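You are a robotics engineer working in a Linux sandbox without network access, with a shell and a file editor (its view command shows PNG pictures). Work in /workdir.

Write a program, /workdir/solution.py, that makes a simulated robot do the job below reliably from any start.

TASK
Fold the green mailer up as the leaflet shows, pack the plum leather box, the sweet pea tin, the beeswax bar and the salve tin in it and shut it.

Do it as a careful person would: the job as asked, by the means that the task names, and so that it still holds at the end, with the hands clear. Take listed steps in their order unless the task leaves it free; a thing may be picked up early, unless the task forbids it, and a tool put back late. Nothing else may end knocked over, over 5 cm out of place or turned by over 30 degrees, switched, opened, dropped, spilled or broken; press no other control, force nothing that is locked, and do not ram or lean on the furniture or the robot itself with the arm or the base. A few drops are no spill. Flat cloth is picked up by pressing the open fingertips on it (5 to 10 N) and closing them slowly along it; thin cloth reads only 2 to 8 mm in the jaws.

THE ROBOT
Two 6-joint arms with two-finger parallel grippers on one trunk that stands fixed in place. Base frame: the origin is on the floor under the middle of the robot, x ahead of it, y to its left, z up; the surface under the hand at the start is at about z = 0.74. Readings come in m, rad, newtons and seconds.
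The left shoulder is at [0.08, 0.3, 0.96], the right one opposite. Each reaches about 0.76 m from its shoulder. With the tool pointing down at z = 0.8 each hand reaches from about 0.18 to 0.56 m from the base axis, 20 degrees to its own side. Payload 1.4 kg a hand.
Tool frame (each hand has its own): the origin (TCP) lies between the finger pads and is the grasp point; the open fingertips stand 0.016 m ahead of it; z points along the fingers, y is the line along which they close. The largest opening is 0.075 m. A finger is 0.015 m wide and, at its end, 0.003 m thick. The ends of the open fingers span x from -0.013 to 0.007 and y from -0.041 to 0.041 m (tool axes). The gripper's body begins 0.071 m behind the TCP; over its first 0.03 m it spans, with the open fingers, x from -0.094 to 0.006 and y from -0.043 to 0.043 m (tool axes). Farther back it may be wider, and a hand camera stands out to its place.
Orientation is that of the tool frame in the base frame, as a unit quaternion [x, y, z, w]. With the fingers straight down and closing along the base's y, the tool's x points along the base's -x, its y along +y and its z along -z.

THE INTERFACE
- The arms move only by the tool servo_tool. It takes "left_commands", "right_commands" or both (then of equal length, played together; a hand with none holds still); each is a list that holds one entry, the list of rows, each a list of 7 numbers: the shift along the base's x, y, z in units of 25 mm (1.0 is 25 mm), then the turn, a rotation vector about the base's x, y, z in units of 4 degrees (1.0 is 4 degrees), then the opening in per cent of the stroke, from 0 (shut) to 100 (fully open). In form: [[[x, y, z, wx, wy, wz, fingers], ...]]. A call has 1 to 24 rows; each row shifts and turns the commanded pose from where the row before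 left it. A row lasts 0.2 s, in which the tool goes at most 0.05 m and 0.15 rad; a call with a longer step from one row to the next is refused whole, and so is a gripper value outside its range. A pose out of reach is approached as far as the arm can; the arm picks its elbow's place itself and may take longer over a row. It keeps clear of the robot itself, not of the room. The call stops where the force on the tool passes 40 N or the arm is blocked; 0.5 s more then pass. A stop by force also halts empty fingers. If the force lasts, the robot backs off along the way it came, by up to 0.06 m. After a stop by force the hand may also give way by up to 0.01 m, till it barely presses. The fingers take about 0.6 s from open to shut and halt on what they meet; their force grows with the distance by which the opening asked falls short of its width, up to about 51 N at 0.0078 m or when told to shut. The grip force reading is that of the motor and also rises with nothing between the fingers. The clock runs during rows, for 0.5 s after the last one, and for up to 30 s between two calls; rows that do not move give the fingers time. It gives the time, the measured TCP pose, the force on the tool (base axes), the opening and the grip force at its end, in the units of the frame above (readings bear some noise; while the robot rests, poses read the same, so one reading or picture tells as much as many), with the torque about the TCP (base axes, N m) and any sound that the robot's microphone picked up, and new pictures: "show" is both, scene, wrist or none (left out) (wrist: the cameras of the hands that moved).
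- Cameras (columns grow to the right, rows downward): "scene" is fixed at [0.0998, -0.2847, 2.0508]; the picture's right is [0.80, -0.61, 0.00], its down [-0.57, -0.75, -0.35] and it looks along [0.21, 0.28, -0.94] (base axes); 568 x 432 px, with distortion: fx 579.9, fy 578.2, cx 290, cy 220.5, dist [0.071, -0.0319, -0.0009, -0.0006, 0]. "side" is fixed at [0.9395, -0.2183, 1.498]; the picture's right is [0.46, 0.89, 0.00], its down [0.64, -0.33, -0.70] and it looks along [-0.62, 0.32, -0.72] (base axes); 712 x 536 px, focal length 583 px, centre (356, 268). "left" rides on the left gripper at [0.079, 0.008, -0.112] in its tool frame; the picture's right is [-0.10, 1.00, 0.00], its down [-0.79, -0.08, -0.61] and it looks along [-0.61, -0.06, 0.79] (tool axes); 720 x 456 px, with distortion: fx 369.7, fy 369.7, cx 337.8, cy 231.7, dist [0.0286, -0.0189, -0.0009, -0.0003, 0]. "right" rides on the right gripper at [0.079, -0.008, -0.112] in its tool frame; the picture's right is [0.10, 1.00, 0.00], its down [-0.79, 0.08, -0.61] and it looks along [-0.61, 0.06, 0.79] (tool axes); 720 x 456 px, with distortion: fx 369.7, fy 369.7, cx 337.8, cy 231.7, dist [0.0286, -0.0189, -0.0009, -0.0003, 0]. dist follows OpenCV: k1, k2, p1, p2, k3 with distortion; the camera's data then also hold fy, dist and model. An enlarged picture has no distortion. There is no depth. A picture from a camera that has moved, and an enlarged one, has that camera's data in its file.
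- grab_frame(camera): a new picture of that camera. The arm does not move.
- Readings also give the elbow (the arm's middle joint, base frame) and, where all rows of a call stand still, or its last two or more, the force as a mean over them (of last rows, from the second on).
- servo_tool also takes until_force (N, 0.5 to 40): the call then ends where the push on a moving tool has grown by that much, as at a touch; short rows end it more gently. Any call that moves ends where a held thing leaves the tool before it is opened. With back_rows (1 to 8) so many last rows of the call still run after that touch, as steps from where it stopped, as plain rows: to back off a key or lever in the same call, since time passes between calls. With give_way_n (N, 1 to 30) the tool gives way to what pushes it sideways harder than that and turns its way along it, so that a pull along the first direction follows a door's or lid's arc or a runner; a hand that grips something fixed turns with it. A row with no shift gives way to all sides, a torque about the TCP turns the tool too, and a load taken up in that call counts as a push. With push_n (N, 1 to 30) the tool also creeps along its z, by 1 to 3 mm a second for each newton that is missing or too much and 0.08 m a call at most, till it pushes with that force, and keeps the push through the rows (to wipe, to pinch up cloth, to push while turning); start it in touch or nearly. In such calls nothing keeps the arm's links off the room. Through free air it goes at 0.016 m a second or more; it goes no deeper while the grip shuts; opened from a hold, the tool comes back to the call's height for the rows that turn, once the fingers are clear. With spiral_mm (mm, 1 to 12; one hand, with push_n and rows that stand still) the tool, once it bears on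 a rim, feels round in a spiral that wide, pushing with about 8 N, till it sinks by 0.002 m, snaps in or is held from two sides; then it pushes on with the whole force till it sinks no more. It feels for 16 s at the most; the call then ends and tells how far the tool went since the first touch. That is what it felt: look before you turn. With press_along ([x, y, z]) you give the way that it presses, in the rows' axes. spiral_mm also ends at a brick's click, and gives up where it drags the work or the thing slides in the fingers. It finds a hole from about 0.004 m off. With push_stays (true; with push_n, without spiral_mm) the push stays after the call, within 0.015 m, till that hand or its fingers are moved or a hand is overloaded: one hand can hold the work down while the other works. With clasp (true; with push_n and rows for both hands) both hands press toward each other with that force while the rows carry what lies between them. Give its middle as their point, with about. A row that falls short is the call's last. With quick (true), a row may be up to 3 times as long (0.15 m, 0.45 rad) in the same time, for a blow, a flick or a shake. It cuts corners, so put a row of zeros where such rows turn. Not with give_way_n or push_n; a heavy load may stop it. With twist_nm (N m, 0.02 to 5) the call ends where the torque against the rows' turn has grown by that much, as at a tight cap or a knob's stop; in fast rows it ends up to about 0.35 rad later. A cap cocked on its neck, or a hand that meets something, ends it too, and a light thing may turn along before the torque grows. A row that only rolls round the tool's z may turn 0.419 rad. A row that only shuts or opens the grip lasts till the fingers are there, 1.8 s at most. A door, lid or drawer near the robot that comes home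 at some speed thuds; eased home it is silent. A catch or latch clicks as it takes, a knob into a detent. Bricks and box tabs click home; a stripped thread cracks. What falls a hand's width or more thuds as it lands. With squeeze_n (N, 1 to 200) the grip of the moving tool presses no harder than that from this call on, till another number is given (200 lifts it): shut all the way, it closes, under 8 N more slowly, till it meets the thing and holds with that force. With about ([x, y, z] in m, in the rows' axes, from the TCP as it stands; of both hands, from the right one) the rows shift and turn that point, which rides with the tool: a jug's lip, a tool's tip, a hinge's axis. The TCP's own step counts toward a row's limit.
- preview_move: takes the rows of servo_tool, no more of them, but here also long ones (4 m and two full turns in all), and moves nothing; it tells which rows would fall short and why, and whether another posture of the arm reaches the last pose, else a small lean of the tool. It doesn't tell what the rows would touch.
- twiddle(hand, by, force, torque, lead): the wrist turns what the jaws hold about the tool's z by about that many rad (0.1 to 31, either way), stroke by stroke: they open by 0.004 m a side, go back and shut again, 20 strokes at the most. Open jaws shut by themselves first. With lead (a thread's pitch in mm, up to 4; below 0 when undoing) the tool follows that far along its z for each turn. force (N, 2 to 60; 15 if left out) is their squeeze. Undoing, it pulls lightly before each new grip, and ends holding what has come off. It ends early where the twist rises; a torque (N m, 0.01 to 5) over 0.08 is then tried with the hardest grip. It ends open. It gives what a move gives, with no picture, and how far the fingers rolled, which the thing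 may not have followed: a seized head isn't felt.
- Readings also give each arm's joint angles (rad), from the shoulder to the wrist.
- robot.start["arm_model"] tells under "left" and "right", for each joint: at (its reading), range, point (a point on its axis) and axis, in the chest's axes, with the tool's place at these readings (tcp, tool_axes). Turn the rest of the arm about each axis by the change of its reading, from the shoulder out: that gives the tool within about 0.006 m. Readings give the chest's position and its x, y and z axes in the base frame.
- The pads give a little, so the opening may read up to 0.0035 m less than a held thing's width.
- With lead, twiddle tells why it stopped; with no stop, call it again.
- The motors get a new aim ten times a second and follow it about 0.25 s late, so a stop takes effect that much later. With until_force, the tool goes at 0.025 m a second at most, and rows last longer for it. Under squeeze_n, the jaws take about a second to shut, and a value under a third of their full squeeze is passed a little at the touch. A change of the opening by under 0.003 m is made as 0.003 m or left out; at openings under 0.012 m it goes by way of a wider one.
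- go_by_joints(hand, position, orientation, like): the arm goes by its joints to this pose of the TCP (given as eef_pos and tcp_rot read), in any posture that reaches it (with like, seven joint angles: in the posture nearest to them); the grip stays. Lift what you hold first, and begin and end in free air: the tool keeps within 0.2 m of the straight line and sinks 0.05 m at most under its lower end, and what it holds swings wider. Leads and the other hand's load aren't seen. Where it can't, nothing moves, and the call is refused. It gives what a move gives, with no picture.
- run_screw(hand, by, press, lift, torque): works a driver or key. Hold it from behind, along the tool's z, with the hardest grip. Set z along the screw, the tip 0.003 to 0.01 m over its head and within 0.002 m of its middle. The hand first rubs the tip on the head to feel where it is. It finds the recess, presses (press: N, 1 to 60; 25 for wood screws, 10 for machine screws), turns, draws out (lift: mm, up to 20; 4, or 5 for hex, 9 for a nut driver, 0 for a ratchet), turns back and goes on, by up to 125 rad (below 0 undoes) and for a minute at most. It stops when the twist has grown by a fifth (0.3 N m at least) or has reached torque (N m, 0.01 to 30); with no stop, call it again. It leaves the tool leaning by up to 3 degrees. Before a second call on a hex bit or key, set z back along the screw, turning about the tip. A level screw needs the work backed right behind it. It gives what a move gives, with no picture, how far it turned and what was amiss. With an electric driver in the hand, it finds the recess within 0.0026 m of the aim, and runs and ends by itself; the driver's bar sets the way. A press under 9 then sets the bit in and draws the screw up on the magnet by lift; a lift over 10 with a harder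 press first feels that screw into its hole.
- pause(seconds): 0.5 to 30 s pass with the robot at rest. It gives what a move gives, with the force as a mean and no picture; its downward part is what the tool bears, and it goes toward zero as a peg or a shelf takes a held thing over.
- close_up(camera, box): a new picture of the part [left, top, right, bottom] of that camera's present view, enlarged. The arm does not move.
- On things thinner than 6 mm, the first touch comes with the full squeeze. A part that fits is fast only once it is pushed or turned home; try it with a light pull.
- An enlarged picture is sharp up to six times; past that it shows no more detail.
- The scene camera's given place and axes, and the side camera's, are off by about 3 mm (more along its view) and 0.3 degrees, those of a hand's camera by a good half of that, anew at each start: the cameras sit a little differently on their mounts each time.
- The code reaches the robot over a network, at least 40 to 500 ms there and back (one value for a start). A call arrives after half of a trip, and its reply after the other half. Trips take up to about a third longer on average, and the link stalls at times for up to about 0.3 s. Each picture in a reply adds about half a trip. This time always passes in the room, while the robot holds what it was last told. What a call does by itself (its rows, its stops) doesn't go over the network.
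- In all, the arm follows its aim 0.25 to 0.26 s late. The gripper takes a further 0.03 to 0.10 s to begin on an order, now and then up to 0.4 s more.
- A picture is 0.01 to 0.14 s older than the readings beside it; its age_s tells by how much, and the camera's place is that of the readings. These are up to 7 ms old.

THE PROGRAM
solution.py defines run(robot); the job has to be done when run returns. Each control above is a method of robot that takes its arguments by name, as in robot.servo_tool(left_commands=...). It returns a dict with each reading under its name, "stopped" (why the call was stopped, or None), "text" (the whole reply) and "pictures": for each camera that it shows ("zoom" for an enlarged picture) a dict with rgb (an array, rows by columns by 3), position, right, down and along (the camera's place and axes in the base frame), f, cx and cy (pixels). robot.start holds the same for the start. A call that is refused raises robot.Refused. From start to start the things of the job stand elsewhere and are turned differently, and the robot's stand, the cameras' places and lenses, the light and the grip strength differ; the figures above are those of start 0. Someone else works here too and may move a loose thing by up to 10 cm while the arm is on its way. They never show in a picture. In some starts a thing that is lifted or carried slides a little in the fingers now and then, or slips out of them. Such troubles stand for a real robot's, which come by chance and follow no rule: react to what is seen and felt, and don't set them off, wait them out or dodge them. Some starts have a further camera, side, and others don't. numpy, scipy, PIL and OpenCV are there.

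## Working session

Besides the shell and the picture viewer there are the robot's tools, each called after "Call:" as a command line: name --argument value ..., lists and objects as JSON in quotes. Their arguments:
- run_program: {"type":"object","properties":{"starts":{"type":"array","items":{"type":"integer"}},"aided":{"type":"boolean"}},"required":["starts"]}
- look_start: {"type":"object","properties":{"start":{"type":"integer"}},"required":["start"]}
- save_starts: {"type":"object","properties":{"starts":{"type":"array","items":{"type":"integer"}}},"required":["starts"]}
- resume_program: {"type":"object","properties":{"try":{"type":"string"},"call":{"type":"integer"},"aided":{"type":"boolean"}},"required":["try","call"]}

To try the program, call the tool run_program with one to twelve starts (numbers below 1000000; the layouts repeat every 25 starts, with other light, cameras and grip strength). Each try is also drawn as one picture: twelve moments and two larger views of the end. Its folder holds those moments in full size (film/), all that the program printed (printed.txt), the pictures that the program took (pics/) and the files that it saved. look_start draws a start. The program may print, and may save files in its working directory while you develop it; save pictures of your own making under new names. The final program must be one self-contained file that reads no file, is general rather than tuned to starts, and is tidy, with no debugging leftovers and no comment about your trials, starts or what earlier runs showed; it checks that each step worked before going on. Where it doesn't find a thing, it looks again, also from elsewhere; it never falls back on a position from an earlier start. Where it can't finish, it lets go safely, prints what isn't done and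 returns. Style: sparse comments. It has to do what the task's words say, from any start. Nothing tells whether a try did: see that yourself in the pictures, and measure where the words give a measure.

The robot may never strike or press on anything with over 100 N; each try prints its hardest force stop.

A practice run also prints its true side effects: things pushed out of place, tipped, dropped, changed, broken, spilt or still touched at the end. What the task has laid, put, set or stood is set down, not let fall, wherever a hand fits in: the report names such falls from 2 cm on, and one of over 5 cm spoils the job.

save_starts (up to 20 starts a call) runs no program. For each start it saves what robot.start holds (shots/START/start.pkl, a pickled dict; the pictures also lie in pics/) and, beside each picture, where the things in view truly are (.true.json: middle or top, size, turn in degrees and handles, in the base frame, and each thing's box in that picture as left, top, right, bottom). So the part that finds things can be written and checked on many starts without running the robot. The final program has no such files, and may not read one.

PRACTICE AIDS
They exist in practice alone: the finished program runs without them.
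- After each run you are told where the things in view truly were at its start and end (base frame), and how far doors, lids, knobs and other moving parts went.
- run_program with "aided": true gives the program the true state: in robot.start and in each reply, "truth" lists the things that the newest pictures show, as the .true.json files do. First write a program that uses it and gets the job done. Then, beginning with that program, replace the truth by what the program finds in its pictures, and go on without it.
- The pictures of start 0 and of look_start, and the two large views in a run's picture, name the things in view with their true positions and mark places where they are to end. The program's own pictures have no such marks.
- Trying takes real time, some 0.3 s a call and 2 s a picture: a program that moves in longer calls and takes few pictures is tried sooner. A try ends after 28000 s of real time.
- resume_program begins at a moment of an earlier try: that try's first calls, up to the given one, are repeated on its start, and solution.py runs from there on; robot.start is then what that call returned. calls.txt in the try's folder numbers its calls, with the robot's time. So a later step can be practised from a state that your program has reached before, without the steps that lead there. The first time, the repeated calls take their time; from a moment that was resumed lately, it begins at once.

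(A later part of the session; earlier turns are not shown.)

```bash
cd /workdir; ls; wc -l src/*; cat exp.py; cat mk.sh
```

```text
__pycache__
back_cks.txt
blank.py
ca.py
cal1.pkl
cal1.py
cal2.py
cal3.pkl
cal3.py
cal4.py
cal5.py
cal6.py
cal7.py
calS.pkl
cf.py
cf2.py
cf3.py
cg.py
d2.py
d3.py
d4.py
d5.py
dev.py
dry.py
dry_a.txt
dry_b.txt
e1.py
e2.py
e3.py
e4.py
e5.py
ears.py
ex2.py
exp.py
exp_049.py
exp_full.py
f1.py
f2.py
f3.py
f4.py
f5.py
fa.pkl
fa.txt
fb.pkl
feas.py
feas.txt
feas_a.txt
feas_b.txt
feas_c.txt
feas_d.txt
fl.py
flow.py
fsim.py
fx1.py
fx2.py
fx3.py
fx4.py
fx5.py
fx6.py
fx7.py
fx8.py
g1.py
g2.py
geo.py
grip.py
ident.py
kin.py
last.sh
lg.sh
lidsim.py
lifts.py
lifts2.py
log.txt
ls_truth.py
mk.sh
mkfinal.py
mont.py
o1
o2
old
p1.py
p2.py
p3.py
p4.py
pics
pk.pkl
pk.py
pk2.py
pk_a.txt
pk_b.txt
plate.py
pool.pkl
pp.py
rl.py
rolls.py
runs
s1.py
s2.py
s3.py
s4.py
s5.py
s6.py
s7.py
sh1.py
shots
shutset.pkl
shutset.py
sm.py
solution.py
src
start0
sub.py
t1.py
t10.py
t11.py
t11.txt
t12.py
t12.txt
t1b.py
t2.py
t3.py
t4.py
t5.py
t6.py
t7.py
t8.py
t9.py
u1.py
u2.py
u3.py
u4.py
u5.py
u6.py
u7.py
util.py
vfit.py
vis.py
vopt.py
vsim.py
vsim9.py
why.py
   152 src/a_core.py
    90 src/b_model.py
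   250 src/c_space.py
   393 src/d_view.py
   104 src/e_items.py
   206 src/e_motion.py
    82 src/f_sight.py
   639 src/g_work.py
   183 src/h_lid.py
   165 src/i_pack.py
   430 src/k_job.py
   121 src/x_base.py
     9 src/z_run.txt
  2824 total
class Y(X):
    def plan_flap(s, hand, angles, force, depth, tilt):
        if isinstance(angles, tuple):
            if hand == 'left': tilt = ((4, 16, 33, 56), (6, 20, 24, 14))
            elif s.tries['lift the right side'] == 1 and not -.035 < s.home[1] < .042 and not -.08 < s.home[1] < -.065: angles = angles[:5]; log('   SHORT LIFT')
        else: log('   DEEP LIFT')
        return super().plan_flap(hand, angles, force, depth, tilt)
@guard
def run(robot):
    x=Y(robot); log('RESULT', x.work()); x.checkpoint('end'); x.report()
#!/bin/bash
cd /workdir; cat src/[a-w]_*.py src/x_base.py $@ > solution.py; python3 -m py_compile solution.py
```

```bash
cd /workdir; cat src/k_job.py
```

```text
TRIES, SETBACKS = 6, 16
# The angles at which a side's three creases may come to rest after a lift, and after a roll that has not clicked.
LIFTS = ((0, 0, 0), (2, 24, 0), (16, 22, 0))
ROLLS = ((2, 30, 0), (22, 34, 2), (44, 45, 4), (44, 45, 42), (6, 66, 2))
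NUDGES = mm((8, 0, 0), (-8, 0, 0), (18, 0, 0), (0, 25, 0), (0, -25, 0))


class Job(Packer):
    """Chooses each step from what is seen of the mailer and the items, so that one that failed is taken again."""

    def __init__(self, robot):
        super().__init__(robot)
        self.goal, self.astray, self.checked, self.stuck = None, False, False, set()

    def find_mailer(self, views):
        belief = self.belief
        belief.set('place', (0.38, 0, 0), belief.first[belief.at['place']])
        if belief.search(views, 0.208, rad(45)) < 0.4:
            return False
        seen, found = sum(belief.fit(views).values())
        return found > max(40, 0.5 * seen)

    def lookouts(self, turn, lean, height, aside):
        """Clear poses from which the hands' cameras see the blank."""
        middle, space, aims = apply(self.belief.M, (0.03, 0, 0)), self.space(), {}
        for hand, s in SIDE.items():
            R = rot(EZ, -s * rad(turn)) @ DOWN @ rot(EY, rad(lean[0])) @ rot(EX, s * rad(lean[1]))
            wanted = middle + 0.11 * R[:, 0] * (1, 1, 0) + (0, s * aside, height)
            offsets = np.array(list(product(steps(-0.1, 0.1, 0.025), s * steps(0, 0.12, 0.03), (0, 0.03))))
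            T = pose(R, wanted + offsets)
            cost = space.cost(hand, T, SPAN, 0.012) + 1e3 * (s * (T[:, 1, 3] - middle[1] / 2) < 0.12)
            aims[hand] = Aim(T[(cost + 100 * np.linalg.norm(offsets, axis=1)).argmin()], SPAN)
            space = space.beside(hand, aims[hand].T, SPAN)
        return aims

    def survey(self):
        """Find the blank and the items, and learn the arms' offsets by looking at the blank from several sides."""
        pictures = {camera: self.call('grab_frame', camera=camera)['pictures'][camera] if self.fixed else picture
                    for camera, picture in self.robot.start['pictures'].items()}
        self.fixed = {camera: self.view(camera, picture) for camera, picture in pictures.items() if camera not in HANDS}
        views = list(self.fixed.values())
        if not self.find_mailer(views if self.tries['find the mailer'] > 1 else [self.fixed['scene']]):
            aside = self.tries['find the mailer'] % 2 * 0.1 * EY
            self.move({hand: [Aim(shifted(arm.T, 0.03 * EZ)), Aim(shifted(PARKED[hand].T, SIDE[hand] * aside))] for hand, arm in self.arms.items()})
            return
        self.belief.fit([self.view(camera, picture) for camera, picture in pictures.items() if camera != 'scene'])
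        self.home, self.edge = self.belief.M[:3, 3], self.outline()[:, 0].min() - 0.015
        for arm in self.arms.values():
            arm.aim = Aim(arm.T, STROKE)
        for lookout in ((100, (10, 10), 0.1, 0.06), (30, (0, -14), 0.13, 0.08), (85, (-12, 0), 0.08, 0.03)):
            self.arrange(self.lookouts(*lookout))
            views += self.look(HANDS)[0]
        for view in views:
            self.belief.aim(view)
        self.seek(views)

    def in_the_way(self, goal):
        room = self.crowding(np.concatenate([apply(T, ITEMS[name].rim) for name, (T, _) in self.things.items()]), goal)
        return [name for name, part in zip(self.things, np.split(room, len(self.things))) if part.min() < 0.008]

    def choose_place(self):
        """Where to fold: within easy reach, on the table, short of the leaflet and with few items in the way."""
        places = []
        for x, y, turn in product(steps(0.38, 0.42, 0.01), steps(-0.11, 0.11, 0.02), (0, -4, 4)):
            beyond = max(self.edge + 0.119 - x, x - self.home[0] - 0.088, abs(y - self.home[1]) - 0.1, 0)
            cost = ((x - 0.39) / 0.015) ** 2 + (y / 0.06) ** 2 + (turn / 3) ** 2 + (beyond / 0.002) ** 2
            places.append((cost, pose(rot(EZ, rad(55 * y - 3 * np.sign(y) + turn)), (x, y, TABLE_Z))))
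        least = min(cost for cost, _ in places)
        places = [(cost + sum(30 if name in self.stuck else 6 for name in self.in_the_way(M)), M) for cost, M in places if cost < least + 12]
        return min(places, key=itemgetter(0))[1]

    def clearing(self, goal):
        for name in self.in_the_way(goal):
            if name not in self.stuck:
                return f'move the {name} aside', lambda: self.clear(name, goal)

    def nearer(self, name):
        """The free hands, the one nearer to this item first."""
        return sorted((hand for hand in HANDS if not self.grips(hand)), key=lambda hand: -SIDE[hand] * self.things[name][0][1, 3])

    def clear(self, name, goal):
        plan = cheapest((self.plan_fetch(hand, name, goal) for hand in self.nearer(name)), 40)
        if plan:
            self.carry(plan, name)
        else:
            self.stuck.add(name)
            self.goal = self.choose_place()

    def plan_wall(self, hand, wall, angles, goal=None):
        """A hoist of a wall by this hand's ear to one of these angles; on the way, the mailer is dragged to the goal."""
        M, now, plans = self.belief.M, self.belief.angles[wall], []
        for angle in angles:
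            states = [{wall: a} for a in steps(now, angle if goal is None else 35, 12)]
            if goal is not None:
                states += [{wall: 35, 'floor': between(M, goal, share)} for share in (0.25, 0.5, 0.75)]
                states += [{wall: a, 'floor': goal} for a in [*steps(35, angle, 12)] + [angle, angle - 15, 34] * (wall == 'back')]
            plans.append(dearer(self.plan_hoist(hand, wall, states), 2 * (angles[0] - angle)))
            if plans[-1] and plans[-1].cost < 25:
                break
        return cheapest(plans)

    def turn_wall(self, wall, angles, goal=None):
        """Pry one of a wall's ears up, take it by both edges and turn the wall by it."""
        def plans():
            for hand in sorted(HANDS, key=lambda hand: -SIDE[hand] * self.belief.M[1, 3]):
                plan, ear = self.plan_wall(hand, wall, angles, goal), f'{hand} {wall} ear'
                if plan and self.belief.angles[ear] < 9:
                    plan = dearer(self.plan_pry(hand, wall), plan.cost + 15)
                yield dearer(plan, 20 * self.tries[ear] + 25 * (wall == 'front' and SIDE[hand] * self.belief.M[1, 3] < 0))

        plan = best_plan(plans(), f'{wall} wall', 30)
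        hand, ear = plan.hand, f'{plan.hand} {wall} ear'
        self.tries[ear] += 1
        if self.belief.angles[ear] < 9:
            self.pry(plan, ear)
            self.creased(ear, 40)
            self.review(ear)
            if self.belief.angles[ear] < 9:
                self.watch_for_items(apply(self.belief.poses()[ear], PANELS[ear].spots.mean(0)))
                raise Failure('the ear did not rise')
            plan = best_plan([self.plan_wall(hand, wall, angles, goal)], 'ear')
        self.hoist(plan)
        return ear, max(state[wall] for state in plan.states)

    def watch_for_items(self, point):
        """See whether an item has been put where a finger was to go."""
        views = [*map(self.grab, HANDS), *self.zooms(point, 0.14)]
        for name, (T, _) in list(self.things.items()):
            if np.linalg.norm(T[:3, 3] - point) < 0.2:
                self.spot(name, views, pose(p=(*point[:2], T[2, 3])), 0.1, SURE)

    def start_back(self):
        ear, angle = self.turn_wall('back', (69, 65, 55, 45), self.goal)
        self.let_go()
        self.belief.put(self.goal, 0.006)
        self.creased('back', angle - 10)
        self.review('back', ear)

    def plan_back(self, hand, first, high):
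        """The shut fingers reach in under a wing and lead the lid over; they move up the wing, as this side of the blank lifts."""
        wing, angles = f'{hand} wing', [*steps(min(self.belief.angles['back'], 100) - 1, 118, 12), 124, 128, 131, 140, 150]
        spots = [mm(np.interp(a, (25, 55, 88, 118, 124, 131), (first, high, high - 3, 180, 160, 121)),
                    SIDE[hand] * np.interp(a, (25, 55, 90, 131), (112, 104, 97, 70)), 0) for a in angles]
        states = [{'back': a, wing: max(self.belief.angles[wing], np.interp(a, (23, 33, 60, 90), (5, 10, 10, 0)))} for a in angles]
        return self.plan_push(hand, ('back', wing, 'lid', 'tuck'), spots, states, SIDES[OTHER[hand]][::2], 16, self.under_wing, 1.7 * TIGHT)

    def fold_back(self):
        """Fold the back wall far over, so that it springs back to upright."""
        low = self.belief.angles['back'] < 40
        plans = (dearer(self.plan_back(hand, *spot), extra + 40 * low * self.tries[hand + ' lid push'])
                 for *spot, extra in ((208, 226, 0), (200, 218, 20)) for hand in HANDS)
        plan = best_plan(plans, 'lid', 85)
        self.tries[plan.hand + ' lid push'] += 1
        self.push(plan)
        self.review('back', 'lid', 'left back ear', 'right back ear', f'{plan.hand} wing')

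    def start_front(self):
        M = self.belief.M
        goal = shifted(M, (0.393 - M[0, 3]) * EX) if M[0, 3] < 0.38 else None
        ear, angle = self.turn_wall('front', (55, 48, 41), goal)
        if goal is not None:
            self.belief.put(goal, 0.006)
        self.belief.set('front', rad(angle - 4), rad(6))
        self.review('front', ear)

    def stand_front(self):
        hands = [hand for hand in HANDS if not self.grips(hand)]
        self.grip_front(best_plan((dearer(self.plan_grip(hand), self.belief.angles[f'{hand} front ear']) for hand in hands), 'front wall'))
        self.astray = False
        self.belief.loosen('place', (0.006, 0.006, 0.03))
        self.review(None, 'left front ear', 'right front ear')
        if np.any(np.greater(distance(self.belief.M, self.goal), (0.012, rad(4)))):
            self.slide(self.goal)

    def fold_ear(self, hand, wall):
        ear = f'{hand} {wall} ear'
        states = [{ear: a} for a in steps(self.belief.angles[ear] - 1, 158, 15)]
        spots = [mm(x, SIDE[hand] * y, 0) for x, y in {'front': ((-104, 150), (-112, 155), (-95, 145)), 'back': ((93, 150), (104, 155), (88, 142))}[wall]]
        cares = [((), 0)]
        if wall == 'back':
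            # The push draws the back wall upright, and its wing forward.
            wings = [self.belief.poses({'back': min(self.belief.angles['back'] + rise, 94)})[f'{hand} wing'] for rise in (10, 21)]
            cares = [([(T @ pose(p=mm(200, SIDE[hand] * 125, 0)), mm(60, 30, 2)) for T in wings], 0), ((), 60)]
        plans = (dearer(self.plan_push(hand, (ear,), spot, states, boxes=boxes), extra) for boxes, extra in cares for spot in spots)
        self.push(best_plan(plans, ear, 50))
        self.review(ear, wall)

    def raise_back(self, hand):
        states = [{'back': a} for a in steps(self.belief.angles['back'] - 3, 95, 8)]
        spots = [mm(x, SIDE[hand] * y, 0) for x, y in ((205, 104), (230, 104), (250, 85), (185, 102))]
        self.push(best_plan((self.plan_push(hand, (f'{hand} wing', 'lid'), spot, states) for spot in spots), 'lid', 25))
        self.review('back', 'lid')

    def brace(self, hand):
        self.bridge(best_plan([self.plan_bridge(hand)], 'ears'))
        self.review()
        for _ in range(3):
            front, back = itemgetter('front', 'back')(self.belief.angles)
            if front > 86.3 and 86.5 < back < 90.5:
                break
            self.draw_walls(*np.clip((88 - front, 88.2 - back), -4, 6))
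            self.review()

    def see_side(self, hand, guesses):
        self.belief.loosen('place', (0.003, 0.003, 0.015))
        self.look(guesses=[dict(zip(SIDES[hand], guess)) for guess in guesses])

    def lift_side(self, hand):
        """Pry a flat side up; where little more than its inner wall has risen, a slanted finger reaches in under that."""
        outer, tries = SIDES[hand][0], self.tries[f'lift the {hand} side']
        if self.flap_height(hand) < 0.018:
            for fold in SIDES[hand]:
                self.belief.set(fold, 0, rad(2))
            plans = [self.plan_flap(hand, (0, 4, 9, 16, 24, 33, 44, 56), ((4, 16, 35, 60), (min(4 + tries, 7.5), 4, 2.8, 1.5)),
                                    ((9, 56), (0, 12)), ([0], [6]))]
        else:
            plans = (dearer(self.plan_flap(hand, steps(self.belief.angles[outer], 62, 8), ((0, 16, 35, 66), (2, 3.2, 2.8, 1.5)),
                                           ([0], [18]), ((30, 66), (tilt, 0.6 * tilt))), 3 * (40 - tilt)) for tilt in (40, 30, 20))
        self.pry(best_plan(plans, 'side', 30), outer, 0.02)
        self.see_side(hand, LIFTS)
        if self.flap_height(hand) < 0.018:
            self.watch_for_items(apply(self.belief.M, (0, 0.27 * SIDE[hand], 0)))

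    def fold_side(self, hand):
        self.roll_side(best_plan([self.plan_side(hand)], 'side'))
        if self.holding == hand:
            self.review(None, 'front', 'back')
        else:
            self.see_side(hand, ROLLS)

    def shift_box(self, goal):
        if self.grip not in ('front', 'side'):
            self.grip_side(next(hand for hand in HANDS if SIDES[hand][0] in self.belief.locked))
        self.slide(goal)

    def nudge_box(self):
        self.astray = False
        self.shift_box(shifted(self.goal, NUDGES[(self.tries['shift the mailer'] - 1) % len(NUDGES)]))

    def centre_box(self):
        """Slide the box to the middle, as far as the items beside it allow."""
        self.goal = BOX_PLACE
        for share in (1, 0.75, 0.5, 0.25):
            goal = between(self.belief.M, BOX_PLACE, share)
            if all(abs(T[1, 3] - goal[1, 3]) > 0.21 or (goal - self.belief.M)[1, 3] * T[1, 3] < 0
                   for name, (T, _) in self.things.items() if name not in self.packed):
                shift, turn = distance(self.belief.M, goal)
                return self.shift_box(goal) if shift > 0.012 or turn > rad(4) else None

    def packing_plans(self, names):
        """Plans that pack an item, then those that bring one nearer, then those that pack one with the farther hand."""
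        for planner, extra, which in ((self.plan_pack, 0, 0), (self.plan_fetch, 25, 0), (self.plan_pack, 0, 1)):
            for name in names:
                plan = dearer(planner(self.nearer(name)[which], name), extra + 40 * bool(extra) * self.tries['fetch ' + name])
                if plan:
                    plan.item = name
                    yield plan
                    if plan.cost < 30 + extra:
                        return

    def pack(self):
        """Carry an item; where no hand can get at one, slide the box away from it."""
        self.let_go()
        names, M = [name for name in ITEMS if name not in self.packed], self.belief.M
        plan = cheapest(self.packing_plans(names), 0)
        if plan:
            self.tries['fetch ' + plan.item] += not plan.boxed
            self.checked = False
            return self.carry(plan, plan.item)
        T = inv(M) @ self.things[names[0]][0]
        if np.all(np.abs(T[:2, 3]) < (0.06, 0.1)):
            self.packed[names[0]] = T
        else:
            self.shift_box(shifted(M, -0.04 * np.sign(T[1, 3]) * EY))

    def check_contents(self):
        self.arrange(PARKED)
        views, _ = self.look()
        unseen = [name for name in ITEMS if not self.spot(name, views, self.things[name][0], 0.03, LIKELY)]
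        views = self.tiles() if unseen else ()
        for name in unseen:
            self.spot(name, views, pose(p=(0.45, 0, TABLE_Z + ITEMS[name].half[2])), (0.3, 0.53), SURE + 0.03)
        self.checked = True

    def crease_tuck(self):
        hand = HANDS[1 - self.tries['fold the tuck'] % 2]
        self.grip_side(OTHER[hand])
        plans = (dearer(self.plan_tuck(hand, angle, lid), 4 * (114 - angle)) for angle, lid in ((114, -18), (110, -17), (104, -17), (96, -20)))
        self.fold_tuck(best_plan(plans, 'tuck', 30))
        self.review('tuck', 'lid')

    def crease_wing(self, hand):
        self.grip_side(OTHER[hand])
        self.fold_wing(best_plan([self.plan_wing(hand)], 'wing'), 0.019 - 0.003 * self.tries[f'fold the {hand} wing'])
        self.review(f'{hand} wing', 'lid')

    def shut_lid(self):
        self.let_go()
        self.backstop(best_plan((dearer(self.plan_backstop(hand), 10 * self.tries[hand + ' backstop']) for hand in HANDS), 'back wall', 0))
        self.tries[self.holding + ' backstop'] += 1
        self.shut(best_plan((self.plan_shut(OTHER[self.holding], slope) for slope in (15, 25, 35)), 'lid', 0))
        self.look(guesses=OUTCOMES)

    def press_lid(self):
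        self.press(best_plan((self.plan_press(hand) for hand in HANDS if not self.grips(hand)), 'lid'), 8 + 4 * self.tries['press the lid home'])
        self.look(guesses=OUTCOMES[:2])

    def stand_back(self):
        self.arrange(PARKED)
        self.look(guesses=OUTCOMES[:2])

    def folding(self):
        angles, locked = self.belief.angles, self.belief.locked
        if self.grip == 'front' and angles['front'] < 75 or self.grip == 'ears' and min(angles['front'], angles['back']) < 84:
            return 'take a new hold', lambda: (self.let_go(), self.review('front', 'back'))
        if not locked and self.grip not in ('front', 'ears'):
            if angles['front'] > 30:
                return 'stand the front wall up', self.stand_front
            self.goal = self.choose_place() if self.goal is None else self.goal
            shift, turn = distance(self.belief.M, self.goal)
            again = shift > 0.016 or turn > rad(7) or angles['back'] < 20
            if angles['back'] < 10 or angles['back'] < 40 and again and self.tries['start the back wall'] < 2 + self.tries['fold the back wall']:
                return self.clearing(self.goal) or ('start the back wall', self.start_back)
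            if angles['back'] < 80 - 8 * self.tries['fold the back wall']:
                return 'fold the back wall', self.fold_back
            return self.clearing(self.belief.M) or ('start the front wall', self.start_front)
        if self.astray and self.grip != 'ears':
            return 'shift the mailer', self.nudge_box
        if 'back' in locked:
            return None
        if not self.grip:
            return 'hold the box', lambda: self.grip_side(next(hand for hand in HANDS if SIDES[hand][0] in self.belief.locked))
        hand = OTHER[self.holding]
        for wall in ('front', 'back'):
            if angles[f'{hand} {wall} ear'] < 76 - 6 * self.tries[f'fold the {hand} {wall} ear']:
                return f'fold the {hand} {wall} ear', lambda: self.fold_ear(hand, wall)
        if self.grip == 'front':
            if angles['back'] < 68:
                return 'raise the back wall', lambda: self.raise_back(hand)
            return 'brace the walls', lambda: self.brace(hand)
        if angles[f'{hand} outer'] < 11 - 1.5 * self.tries[f'lift the {hand} side'] or self.flap_height(hand) < 0.043:
            return self.clearing(self.belief.M) or (f'lift the {hand} side', lambda: self.lift_side(hand))
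        return f'fold the {hand} side', lambda: self.fold_side(hand)

    def packing(self):
        if not self.tries['centre the box']:
            return 'centre the box', self.centre_box
        if len(self.packed) < len(ITEMS):
            return f'pack item {len(self.packed) + 1} of {len(ITEMS)}', self.pack
        if not self.checked:
            return 'check the contents', self.check_contents
        if not self.tries['centre the packed box']:
            return 'centre the packed box', self.centre_box

    def closing(self):
        angles = self.belief.angles
        lid = angles['lid']
        if lid < 25:
            if angles['tuck'] < 48 - 6 * self.tries['fold the tuck']:
                return 'fold the tuck', self.crease_tuck
            for hand in sorted(HANDS, key=self.grips):
                if angles[f'{hand} wing'] < 77:
                    return f'fold the {hand} wing', lambda: self.crease_wing(hand)
        if lid < 66:
            return 'shut the lid', self.shut_lid
        if lid < 90 - 1.5 * self.tries['press the lid home']:
            return 'press the lid home', self.press_lid
        if self.holding or any(distance(arm.aim.T, PARKED[hand].T)[0] > 0.02 for hand, arm in self.arms.items()):
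            return 'take the hands away', self.stand_back

    def next_step(self):
        if self.home is None:
            return 'find the mailer', self.survey
        for name in ITEMS:
            if name not in self.things:
                return f'find the {name}', self.seek
        return self.folding() or self.packing() or self.closing()

    def withdraw(self, hand):
        """Take a hand off whatever it may touch."""
        aim, other = self.arms[hand].aim, self.arms[OTHER[hand]].aim
        if aim.gap < 0.005 and self.arms[hand].gap > 0.002:
            self.move({hand: [Aim(aim.T, min(self.arms[hand].gap + 0.02, STROKE), rows=3)]})
        gap, space = self.arms[hand].aim.gap, self.space().beside(OTHER[hand], other.T, other.gap, other.push)
        if aim.push.any() or space.cost(hand, aim.T[None], gap, 0.006)[0] > 30:
            self.move({hand: [Aim(aim.T), Aim(self.way_off(hand, aim.T, gap, space))]}, 0.012)

    def recover(self, failure):
        self.cargo.clear()
        stalled = isinstance(failure, NoPlan)
        for hand in HANDS:
            if self.belief.doubt(f'{hand} outer') > rad(12):
                self.see_side(hand, LIFTS + ROLLS[1:])
        if 'back' in self.belief.locked and self.belief.doubt('lid') > rad(12):
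            self.look(guesses=OUTCOMES)
        elif any(self.belief.doubt(fold) > rad(12) for fold in FOLDS):
            self.review()
        if self.holding and (self.grip not in ('front', 'ears', 'side') or stalled and self.grip == 'ears' or not self.arms[self.holding].aim.push.any()):
            self.let_go()
        for hand in HANDS:
            if hand != self.holding:
                self.withdraw(hand)
        self.astray |= stalled
        self.belief.loosen('place', (0.004, 0.004, 0.02))
        self.review(None, *set(FOLDS) - self.belief.locked)

    def give_up(self):
        for step in (self.let_go, *(partial(self.withdraw, hand) for hand in HANDS), partial(self.arrange, PARKED)):
            with suppress(Exception):
                step()

    def work(self):
        """Returns the step that could not be done, or None."""
        setbacks = 0
        for what, step in iter(self.next_step, None):
            setbacks += self.tries[what] > 0
            self.tries[what] += 1
            if self.tries[what] > TRIES or setbacks > SETBACKS:
                self.give_up()
                return what
            self.announce(what)
            try:
                step()
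            except Exception as failure:
                print(f'Could not {what} at this try: {failure}')
                self.trouble(failure)
                with suppress(Exception):
                    self.recover(failure)
```

```bash
cd /workdir; cat src/g_work.py | head -330
```

```text
def facing(z, x):
    z = unit(z)
    x = unit(x - z * (z @ x))
    return np.c_[x, np.cross(z, x), z]


def by_tip(R, point, tip=TIP):
    return pose(R, point - R @ tip)


def palm_down(T):
    """The poses lowered till the palm rests on a side wall."""
    return shifted(T, np.multiply.outer(TABLE_Z + 0.075 - T[..., 2, :] @ (*PALM, 1), EZ))


def crease(fold, angle, rest):
    """About the torque that holds a crease at this angle."""
    return PANELS[fold].length * (0.75 + angle / 400) * min((angle - rest) / (12 + 0.8 * max(rest, 0)), 1)


def rest_after(angle):
    return 0.58 * (angle - 12)


DIRECTIONS = np.array([unit(d) for d in product((-1, -0.4, 0, 0.4, 1), repeat=3) if max(map(abs, d)) == 1])
HOLD, CLAMP, BRIDGE, SQUEEZE, SPAN = 20, 14, 22, 28, 0.07
FLAP_END = 0.2483
ROUTES = ((0.02, 12), (0.008, 150), (0.002, 150))
# Rolling a side: angles of its two top creases, the fingertip's place on the inner wall, tilt, push, drag, the outer finger's place.
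ROLL = ((23, 9, 36, 11, 2, 0.5, 200), (30, 9, 26, 11, 3, 1, 200), (55, 9, 24, 11, 3.6, 0.5, 200), (80, 10, 24, 12, 4.3, 0.5, 200),
        (95, 18, 24, 12, 4.6, 1, 132), (93, 42, 29, 9, 4.3, 2, 126), (92, 62, 38, 4, 3.5, 2, 118), (90, 77, 46, 0, 3, 2, 115),
        (90, 84, 49, 0, 1, 1, 114))
SIDES = {hand: [f'{hand} {name}' for name in ('outer', 'top', 'inner')] for hand in HANDS}
HOLDING = np.array([rot(EZ, rad(turn)) @ DOWN @ rot(EY, rad(lean)) for turn in range(0, 360, 30) for lean in (-12, 0, 12, 24)])
PARKED = {hand: Aim(pose(facing(-EZ, np.array([-0.5, s, 0])), (0.31, 0.3 * s, 0.93)), 0.04) for hand, s in SIDE.items()}


class Plan:
    """A stroke of one hand from a free entry on, with the pose in which the other hand holds the mailer down."""

    def __init__(self, cost, hand, entry, path, hold=None):
        self.cost, self.hand, self.entry, self.path, self.hold = cost, hand, entry, path, hold


class Key:
    """A moment of a stroke across a crease. The fingertip's place and its push are given outward and up."""

    def __init__(self, state, tip, tilt, gap, push):
        self.state, self.tip, self.tilt, self.gap, self.push = state, np.array(tip), tilt, gap, push


def dearer(plan, by):
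    if plan:
        plan.cost += by
    return plan


def cheapest(plans, good=10):
    """The first plan that is good enough, else the best, else None."""
    found = []
    for plan in filter(None, plans):
        found.append(plan)
        if plan.cost < good:
            break
    return min(found, key=lambda plan: plan.cost, default=None)


def best_plan(plans, what, good=10):
    plan = cheapest(plans, good)
    if not plan:
        raise NoPlan(f'no hand can get at the {what}')
    return plan


class Hands(Sight):
    """Travel through free space, and holding the mailer.

    The holding hand either presses it down, or has a grip: on an 'ear', the 'front', both 'ears', a 'side' or the 'back'."""

    holding, grip, way_out = None, None, None

    def fences(self):
        """Boxes round the leaflet and the neighbouring workplace; an item that lies there shows that they end sooner."""
        for T, _ in self.things.values():
            x, y, _ = T[:3, 3] - self.home
            if x > 0.3 and abs(y) > 0.12:
                self.bounds[int(y > 0)] = min(self.bounds[int(y > 0)], abs(y) - 0.06)
            self.bounds[2] = max(self.bounds[2], 0.075 - y)
            self.bounds[3] = max(self.bounds[3], (0.055 - y) * (x > 0.16))
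        right, left, far, near = self.bounds
        leaflet = pose(rot(EY, rad(27)), self.home + 0.335 * EX) @ pose(p=(0.1, (left - right) / 2, 0.1))
        neighbours = [(pose(p=self.home + (x + 0.4, -0.2 - y, 0)), np.array([0.4, 0.2, height]))
                      for x, y, height in ((-0.3, far, 0.15), (0.19, near, 0.045), (0.28, near, 0.11))]
        return [(leaflet, np.array([0.1, (left + right) / 2, 0.26])), *neighbours]

    def space(self, changes=None, without=()):
        panels = {name: T for name, T in self.belief.poses(changes).items() if name not in without}
        return Space(self.belief, panels, self.fences() + [box for name, box in self.things.items() if name not in without], self.cargo)

    def grips(self, hand):
        return self.holding == hand and self.grip is not None

    def hold(self, hand, way_out, grip=None):
        self.let_go()
        self.holding, self.way_out, self.grip = hand, way_out, grip

    def room(self, hand, changes=None, without=(), alone=False):
        """The space of a working hand, beside the other one where that grips a wall or is to be parked."""
        other, space = OTHER[hand], self.space(changes, without)
        aim = self.arms[other].aim if self.grips(other) else PARKED[other] if alone else None
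        return space.beside(other, aim.T, aim.gap, aim.push) if aim else space

    def way(self, hand, start, goal, space):
        """Aims along a clear way. The jaws change their opening on the way, or else travel with the smaller one."""
        wide, small = (choice((start, goal), key=lambda aim: aim.gap) for choice in (max, min))
        choices = [{start.gap, goal.gap}]
        if wide.gap > small.gap and all(space.cost(hand, wide.T[None], gap)[0] < 30 for gap in steps(small.gap, wide.gap, 0.01)[:-1]):
            choices.append({small.gap})
        for ask, gaps in product(ROUTES, choices):
            poses = route(hand, start.T, goal.T, gaps, space, *ask)
            if poses:
                near = sum(space.cost(hand, np.array(poses), max(gaps), extra) > 30 for extra in (0.022, 0.04, 0.06))
                pace = 0.45 + 0.3 * np.max([np.pad(near, 2)[k:k + len(poses)] for k in (1, 2, 3)], 0)
                first, last = (gap if gap in gaps else small.gap for gap in (start.gap, goal.gap))
                way = [Aim(T, last if k > len(poses) // 3 else first, rows=pace[k]) for k, T in enumerate(poses)]
                return [Aim(start.T, first, rows=3)] * int(first != start.gap) + way + [Aim(goal.T, goal.gap, rows=0.01 if last == goal.gap else 3)]

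    def ways(self, goals):
        """Clear ways for the hands, taken in the order given, or None."""
        now, ways, alone = {hand: arm.aim for hand, arm in self.arms.items()}, {}, self.space()
        for hand, goal in goals.items():
            other = now[OTHER[hand]]
            space = alone.beside(OTHER[hand], other.T, other.gap, other.push)
            if space.cost(hand, goal.T[None], goal.gap)[0] > alone.cost(hand, goal.T[None], goal.gap)[0] + TIGHT:
                return None
            ways[hand], now[hand] = self.way(hand, now[hand], goal, space), goal
            if not ways[hand]:
                return None
        return ways

    def together(self, ways):
        balls = []
        for hand, way in ways.items():
            at = spread(self.arms[hand].aim, way, 0.045, 0.135)[1]
            balls.append(body(hand, self.belief.joints(hand, np.array([at(t).T for t in np.arange(1, 20) / 20])), STROKE, COARSE))
        return apart(*balls).min() > ARM_MARGIN

    def arrange(self, goals, last=False):
        """Bring the hands to these aims through free space."""
        goals = {hand: goal for hand, goal in goals.items()
                 if max(*distance(self.arms[hand].aim.T, goal.T), abs(self.arms[hand].aim.gap - goal.gap)) > 1e-4}
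        if not goals:
            return
        if self.holding in goals:
            self.let_go()
        ways = self.ways(goals) or len(goals) > 1 and self.ways(dict(reversed(goals.items())))
        if not ways:
            if last:
                raise Failure('there is no clear way for the hands')
            self.arrange({hand: Aim(PARKED[hand].T, 0) if hand in self.cargo else PARKED[hand]
                          for hand in HANDS if hand in goals or not self.grips(hand)}, True)
            return self.arrange(goals, True)
        for batch in [ways] if len(ways) > 1 and self.together(ways) else [dict([way]) for way in ways.items()]:
            self.move(batch, 0.045, 0.135, **({'carrying': True} if self.cargo else {'squeeze_n': 200}))
            astray = [hand for hand in batch if np.any(np.greater(distance(self.arms[hand].T, self.arms[hand].aim.T), (0.025, rad(9))))]
            for hand in astray:
                self.realign(hand)
            if astray:
                raise Stopped('a hand has not got to its place')

    def alone(self, hand, goal):
        """Bring a hand to this aim, and the other out of its way unless it has a grip."""
        other = OTHER[hand]
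        self.arrange({hand: goal} if self.grips(other) else {other: PARKED[other], hand: goal})

    def way_off(self, hand, T, gap, space):
        """The nearest free pose to which a hand gets straight from where it touches."""
        lengths = np.arange(0.007, 0.08, 0.007)
        poses = pose(p=DIRECTIONS[:, None] * lengths[:, None]) @ T
        pierced = space.pierced(hand, np.concatenate([[[T]] * len(poses), poses], 1), gap)
        best = np.argsort(space.cost(hand, poses[:, 1], gap, 0.009) + 1e4 * pierced[:, 3])[:36]
        poses = poses[best]
        cost = space.cost(hand, poses.reshape(-1, 4, 4), gap, 0.009).reshape(poses.shape[:2]) + 1e4 * pierced[best]
        tips = space.room((poses[..., :3, :] @ (*TIP, 1)).reshape(-1, 3), 0.018).reshape(cost.shape)
        cost += 0.2 * (1000 * np.maximum(0.018 - tips, 0)) ** 2
        total = np.cumsum(cost, 1) / 4 + 6 * cost + 400 * lengths + 3 * (poses[:, -1:, :3, 3] - T[:3, 3]) @ T[:3, 2] / lengths[-1]
        return poses[:, 2:].reshape(-1, 4, 4)[total[:, 2:].argmin()]

    def holder(self, hand, names, spaces, points, pushes):
        """The best pose in which an open hand holds the mailer down against these pushes, its lack of room and its drawbacks."""
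        M, poses = self.belief.M, self.belief.poses()
        grid = np.array([(x, y, CARD) for x in np.arange(-0.05, 0.26, 0.025) for y in np.arange(-0.224, 0.23, 0.032)])
        T = M @ by_tip(HOLDING[None], grid[:, None]).reshape(-1, 4, 4)
        if self.holding == hand:
            T = np.r_[T, [self.arms[hand].aim.T]]
        for jaw in (1, -1):
            tips = T[:, :3] @ (0, jaw * SPAN / 2, TIP[2], 1)
            T = T[np.min([PANELS[name].beyond(apply(inv(poses[name]), tips)[:, :2]) for name in names], 0) < -0.009]
        twist = np.abs(np.cross(T[:, None, :3, 3] - points, pushes)[..., 2]).max(1)
        wish = (twist / 0.12) ** 2 + (deg(np.arccos(-T[:, 2, 2])) / 8) ** 2 + 4 * np.any(T != self.arms[hand].aim.T, (1, 2))
        strokes = np.stack([pose(p=0.03 * EZ) @ T] + [T] * len(spaces), 1)
        best, worst = choose(hand, strokes, [Station(spaces[0], SPAN)] + [Station(space, SPAN, -HOLD * EZ) for space in spaces], wish)
        return T[best], worst, wish[best]

    def held(self, cost, hand, entry, path, states, supports=('floor',)):
        """The plan for a stroke through these states with a hold by the other hand, or None."""
        if self.grips(OTHER[hand]):
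            return Plan(cost, hand, entry, path)
        spaces = [self.space(state).beside(hand, aim.T, aim.gap, aim.push) for state, aim in zip(states, path)]
        points, pushes = np.array([apply(aim.T, TIP) for aim in path]), np.array([aim.push for aim in path])
        hold, tight, drawback = self.holder(OTHER[hand], supports, spaces, points, pushes)
        log('   plan', hand, round(cost), round(tight), round(drawback, 1), (apply(inv(self.belief.M), hold[:3, 3]) * 1000).round())
        return Plan(cost + tight + drawback, hand, entry, path, hold) if tight < TIGHT else None

    def begin(self, plan):
        """Go to the plan's entry, hold the mailer down, look from close by and move the plan to where the mailer is seen."""
        other, before = OTHER[plan.hand], self.belief.M
        if plan.hold is None:
            self.alone(plan.hand, plan.entry)
        elif self.holding == other and np.all(plan.hold == self.arms[other].aim.T):
            self.arrange({plan.hand: plan.entry})
        else:
            self.arrange({plan.hand: plan.entry, other: Aim(shifted(plan.hold, 0.03 * EZ), SPAN)})
        if plan.hold is not None and self.holding != other:
            self.arrange({other: Aim(shifted(plan.hold, 0.03 * EZ), SPAN)})
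            self.move({other: [Aim(shifted(plan.hold, 0.009 * EZ))]}, 0.012)
            self.touch({other: [Aim(plan.hold), Aim(plan.hold, SPAN, -2 * EZ, 3), Aim(plan.hold, SPAN, -HOLD * EZ)]})
            self.hold(other, 0.03 * EZ)
        self.glance(plan.hand)
        shift, turn = distance(self.belief.M, before)
        if shift > 0.012 or turn > rad(5):
            raise Failure('the mailer has moved')
        change = self.belief.M @ inv(before)
        return [Aim(change @ aim.T, aim.gap, change[:3, :3] @ aim.push) for aim in plan.path]

    def touch(self, paths):
        """A slow move into contact; a force stop at the first touch is no harm."""
        try:
            self.move(paths, 0.003)
        except Stopped:
            self.move(paths, 0.002)

    def let_go(self):
        hand = self.holding
        if hand:
            T, self.holding, self.grip = self.arms[hand].aim.T, None, None
            if self.arms[hand].aim.gap < 0.005:
                self.move({hand: [Aim(T, push=-EZ / 2)]})
                self.arms[hand].contact = TIP
                self.move({hand: [Aim(T, min(self.arms[hand].gap + 0.024, STROKE))]})
                self.move({hand: [Aim(shifted(T, self.way_out))]}, 0.018)
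            else:
                self.move({hand: [Aim(T, push=-2 * EZ), Aim(shifted(T, 0.005 * EZ), rows=1.5), Aim(shifted(T, self.way_out))]}, 0.02)
            self.arms[hand].contact = TIP

    def slide(self, goal):
        """Drag the mailer to this pose by the wall that is gripped, if the hand can."""
        hand, M = self.holding, self.belief.M
        places = [between(M, goal, share) for share in steps(0, 1, 0.25)]
        path = np.array([place @ inv(M) @ self.arms[hand].aim.T for place in places])
        costs = [self.room(hand, {'floor': place}, PANELS, True).cost(hand, T[None], 0.01, push=-CLAMP * EZ)[0] for place, T in zip(places, path)]
        log('   slide', hand, np.round(costs))
        if max(costs) < costs[0] + TIGHT:
            self.arrange({OTHER[hand]: PARKED[OTHER[hand]]})
            self.move({hand: [Aim(T, 0, -1.5 * EZ) for T in path]}, 0.012, 0.06)
            self.move({hand: [Aim(path[-1], 0, -CLAMP * EZ, 3)]})
            self.way_out = goal[:3, :3] @ M[:3, :3].T @ self.way_out
            self.belief.put(goal, 0.006)
            self.look()

    def creased(self, fold, angle):
        self.belief.set(fold, max(self.belief[fold][0], rad(rest_after(angle))), rad(4 + angle / 25))


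class Work(Hands):
    """The strokes that fold the card."""

    def edge_keys(self, fold, name, spot, way, finger, angles, force, depth, tilt, gap, bend=()):
        """Keys that push a panel's edge up; force, depth, tilt and gap are tables over the angle."""
        keys, start, sunk = [], angles[0], None
        for angle in angles:
            state = {fold: angle, **{other: max(self.belief.angles[other], min(0.8 * (angle - start), most)) for other, most in zip(bend, (24, 11))}}
            edge = apply(panel_poses(np.eye(4), {**self.belief.angles, **state})[name], spot)
            u, z, sunk = edge @ way, edge[2], min(edge[2], 0.015) if sunk is None else sunk
            push, deep, lean, wide = (np.interp(angle, *table) for table in (force, depth, tilt, gap))
            need = crease(fold, angle, start)
            lift = max((need - push * z) / max(u - PANELS[fold].point @ way, 0.01), -0.3 * push)
            deep, lean = max(deep / 1000, sunk), rad(lean)
            u += (finger < 0) * (0.003 + 0.107 * deep) - deep * np.sin(lean)
            keys.append(Key(state, (u, max(z - deep * np.cos(lean), 0)), deg(lean), wide / 1000, (-push, lift)))
        return keys

    def plan_across(self, hand, way, finger, keys, places, leans, touched, supports=('floor',), signs=(1, -1), after=None, turning=(50, 140)):
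        """The best stroke through the keys by the outer (1) or the inner (-1) finger.

        Places along the crease and pairs of first and last sideways leans come with what each costs."""
        M, first = self.belief.M, keys[0]
        out, along = M[:3, :3] @ way, M[:3, :3] @ np.cross(EZ, way)
        slant = np.tan(rad(max(first.tilt - 11, 0)))
        keys = [Key(first.state, first.tip + (0.011 + (0.018 + z) * slant, z), first.tilt, first.gap, (0, 0)) for z in (0.035, 0)] + keys
        shares = np.interp([max(key.state.values()) + sum(key.state.values()) for key in keys], turning, (0, 1))
        strokes, wish = [], []
        for (place, dislike), sign, (start, end, strain) in product(places, signs, leans):
            strokes.append([])
            wish.append(dislike + strain)
            for key, share in zip(keys, shares):
                lean = start + share * (end - start)
                R = rot(along, rad(key.tilt)) @ rot(out, rad(lean)) @ facing(-EZ, sign * along)
                tip = TIP + (0.006 * np.clip(-sign * lean / 4, -1, 1) * (1 - share), finger * sign * key.gap / 2, 0)
                strokes[-1].append(by_tip(R, M[:3, 3] + key.tip[0] * out + place * along + key.tip[1] * EZ, tip))
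        pushes = [key.push[0] * out + key.push[1] * EZ for key in keys]
        stations = [Station(self.room(hand, key.state, touched * (k > 1)), key.gap, push) for k, (key, push) in enumerate(zip(keys, pushes))]
        wish = np.array(wish) + (after(hand, np.array(strokes)[:, -1]) if after else 0)
        best, worst = choose(hand, np.array(strokes), stations, wish)
        log('   across', hand, round(worst), round(wish[best], 1), str(list(product(places, signs, leans))[best]).replace('np.float64', ''))
        if worst < TIGHT:
            entry, *path = (Aim(T, key.gap, push) for T, key, push in zip(strokes[best], keys, pushes))
            return self.held(worst + wish[best], hand, entry, path, [key.state for key in keys[1:]], supports)

    def meet(self, plan):
        """Set a finger against the edge; returns the rest of the stroke, moved to where the edge was felt."""
        hand, (beside, edge, *arc) = plan.hand, self.begin(plan)
        out = unit(beside.T[:3, 3] - edge.T[:3, 3])
        down = -2 * EZ * (apply(beside.T, TIP)[2] < TABLE_Z + 0.006)
        self.move({hand: [Aim(shifted(beside.T, 0.008 * EZ))]}, 0.012)
        self.settle([hand], 0.004)
        self.touch({hand: [Aim(beside.T, push=down)]})
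        if not down.any():
```

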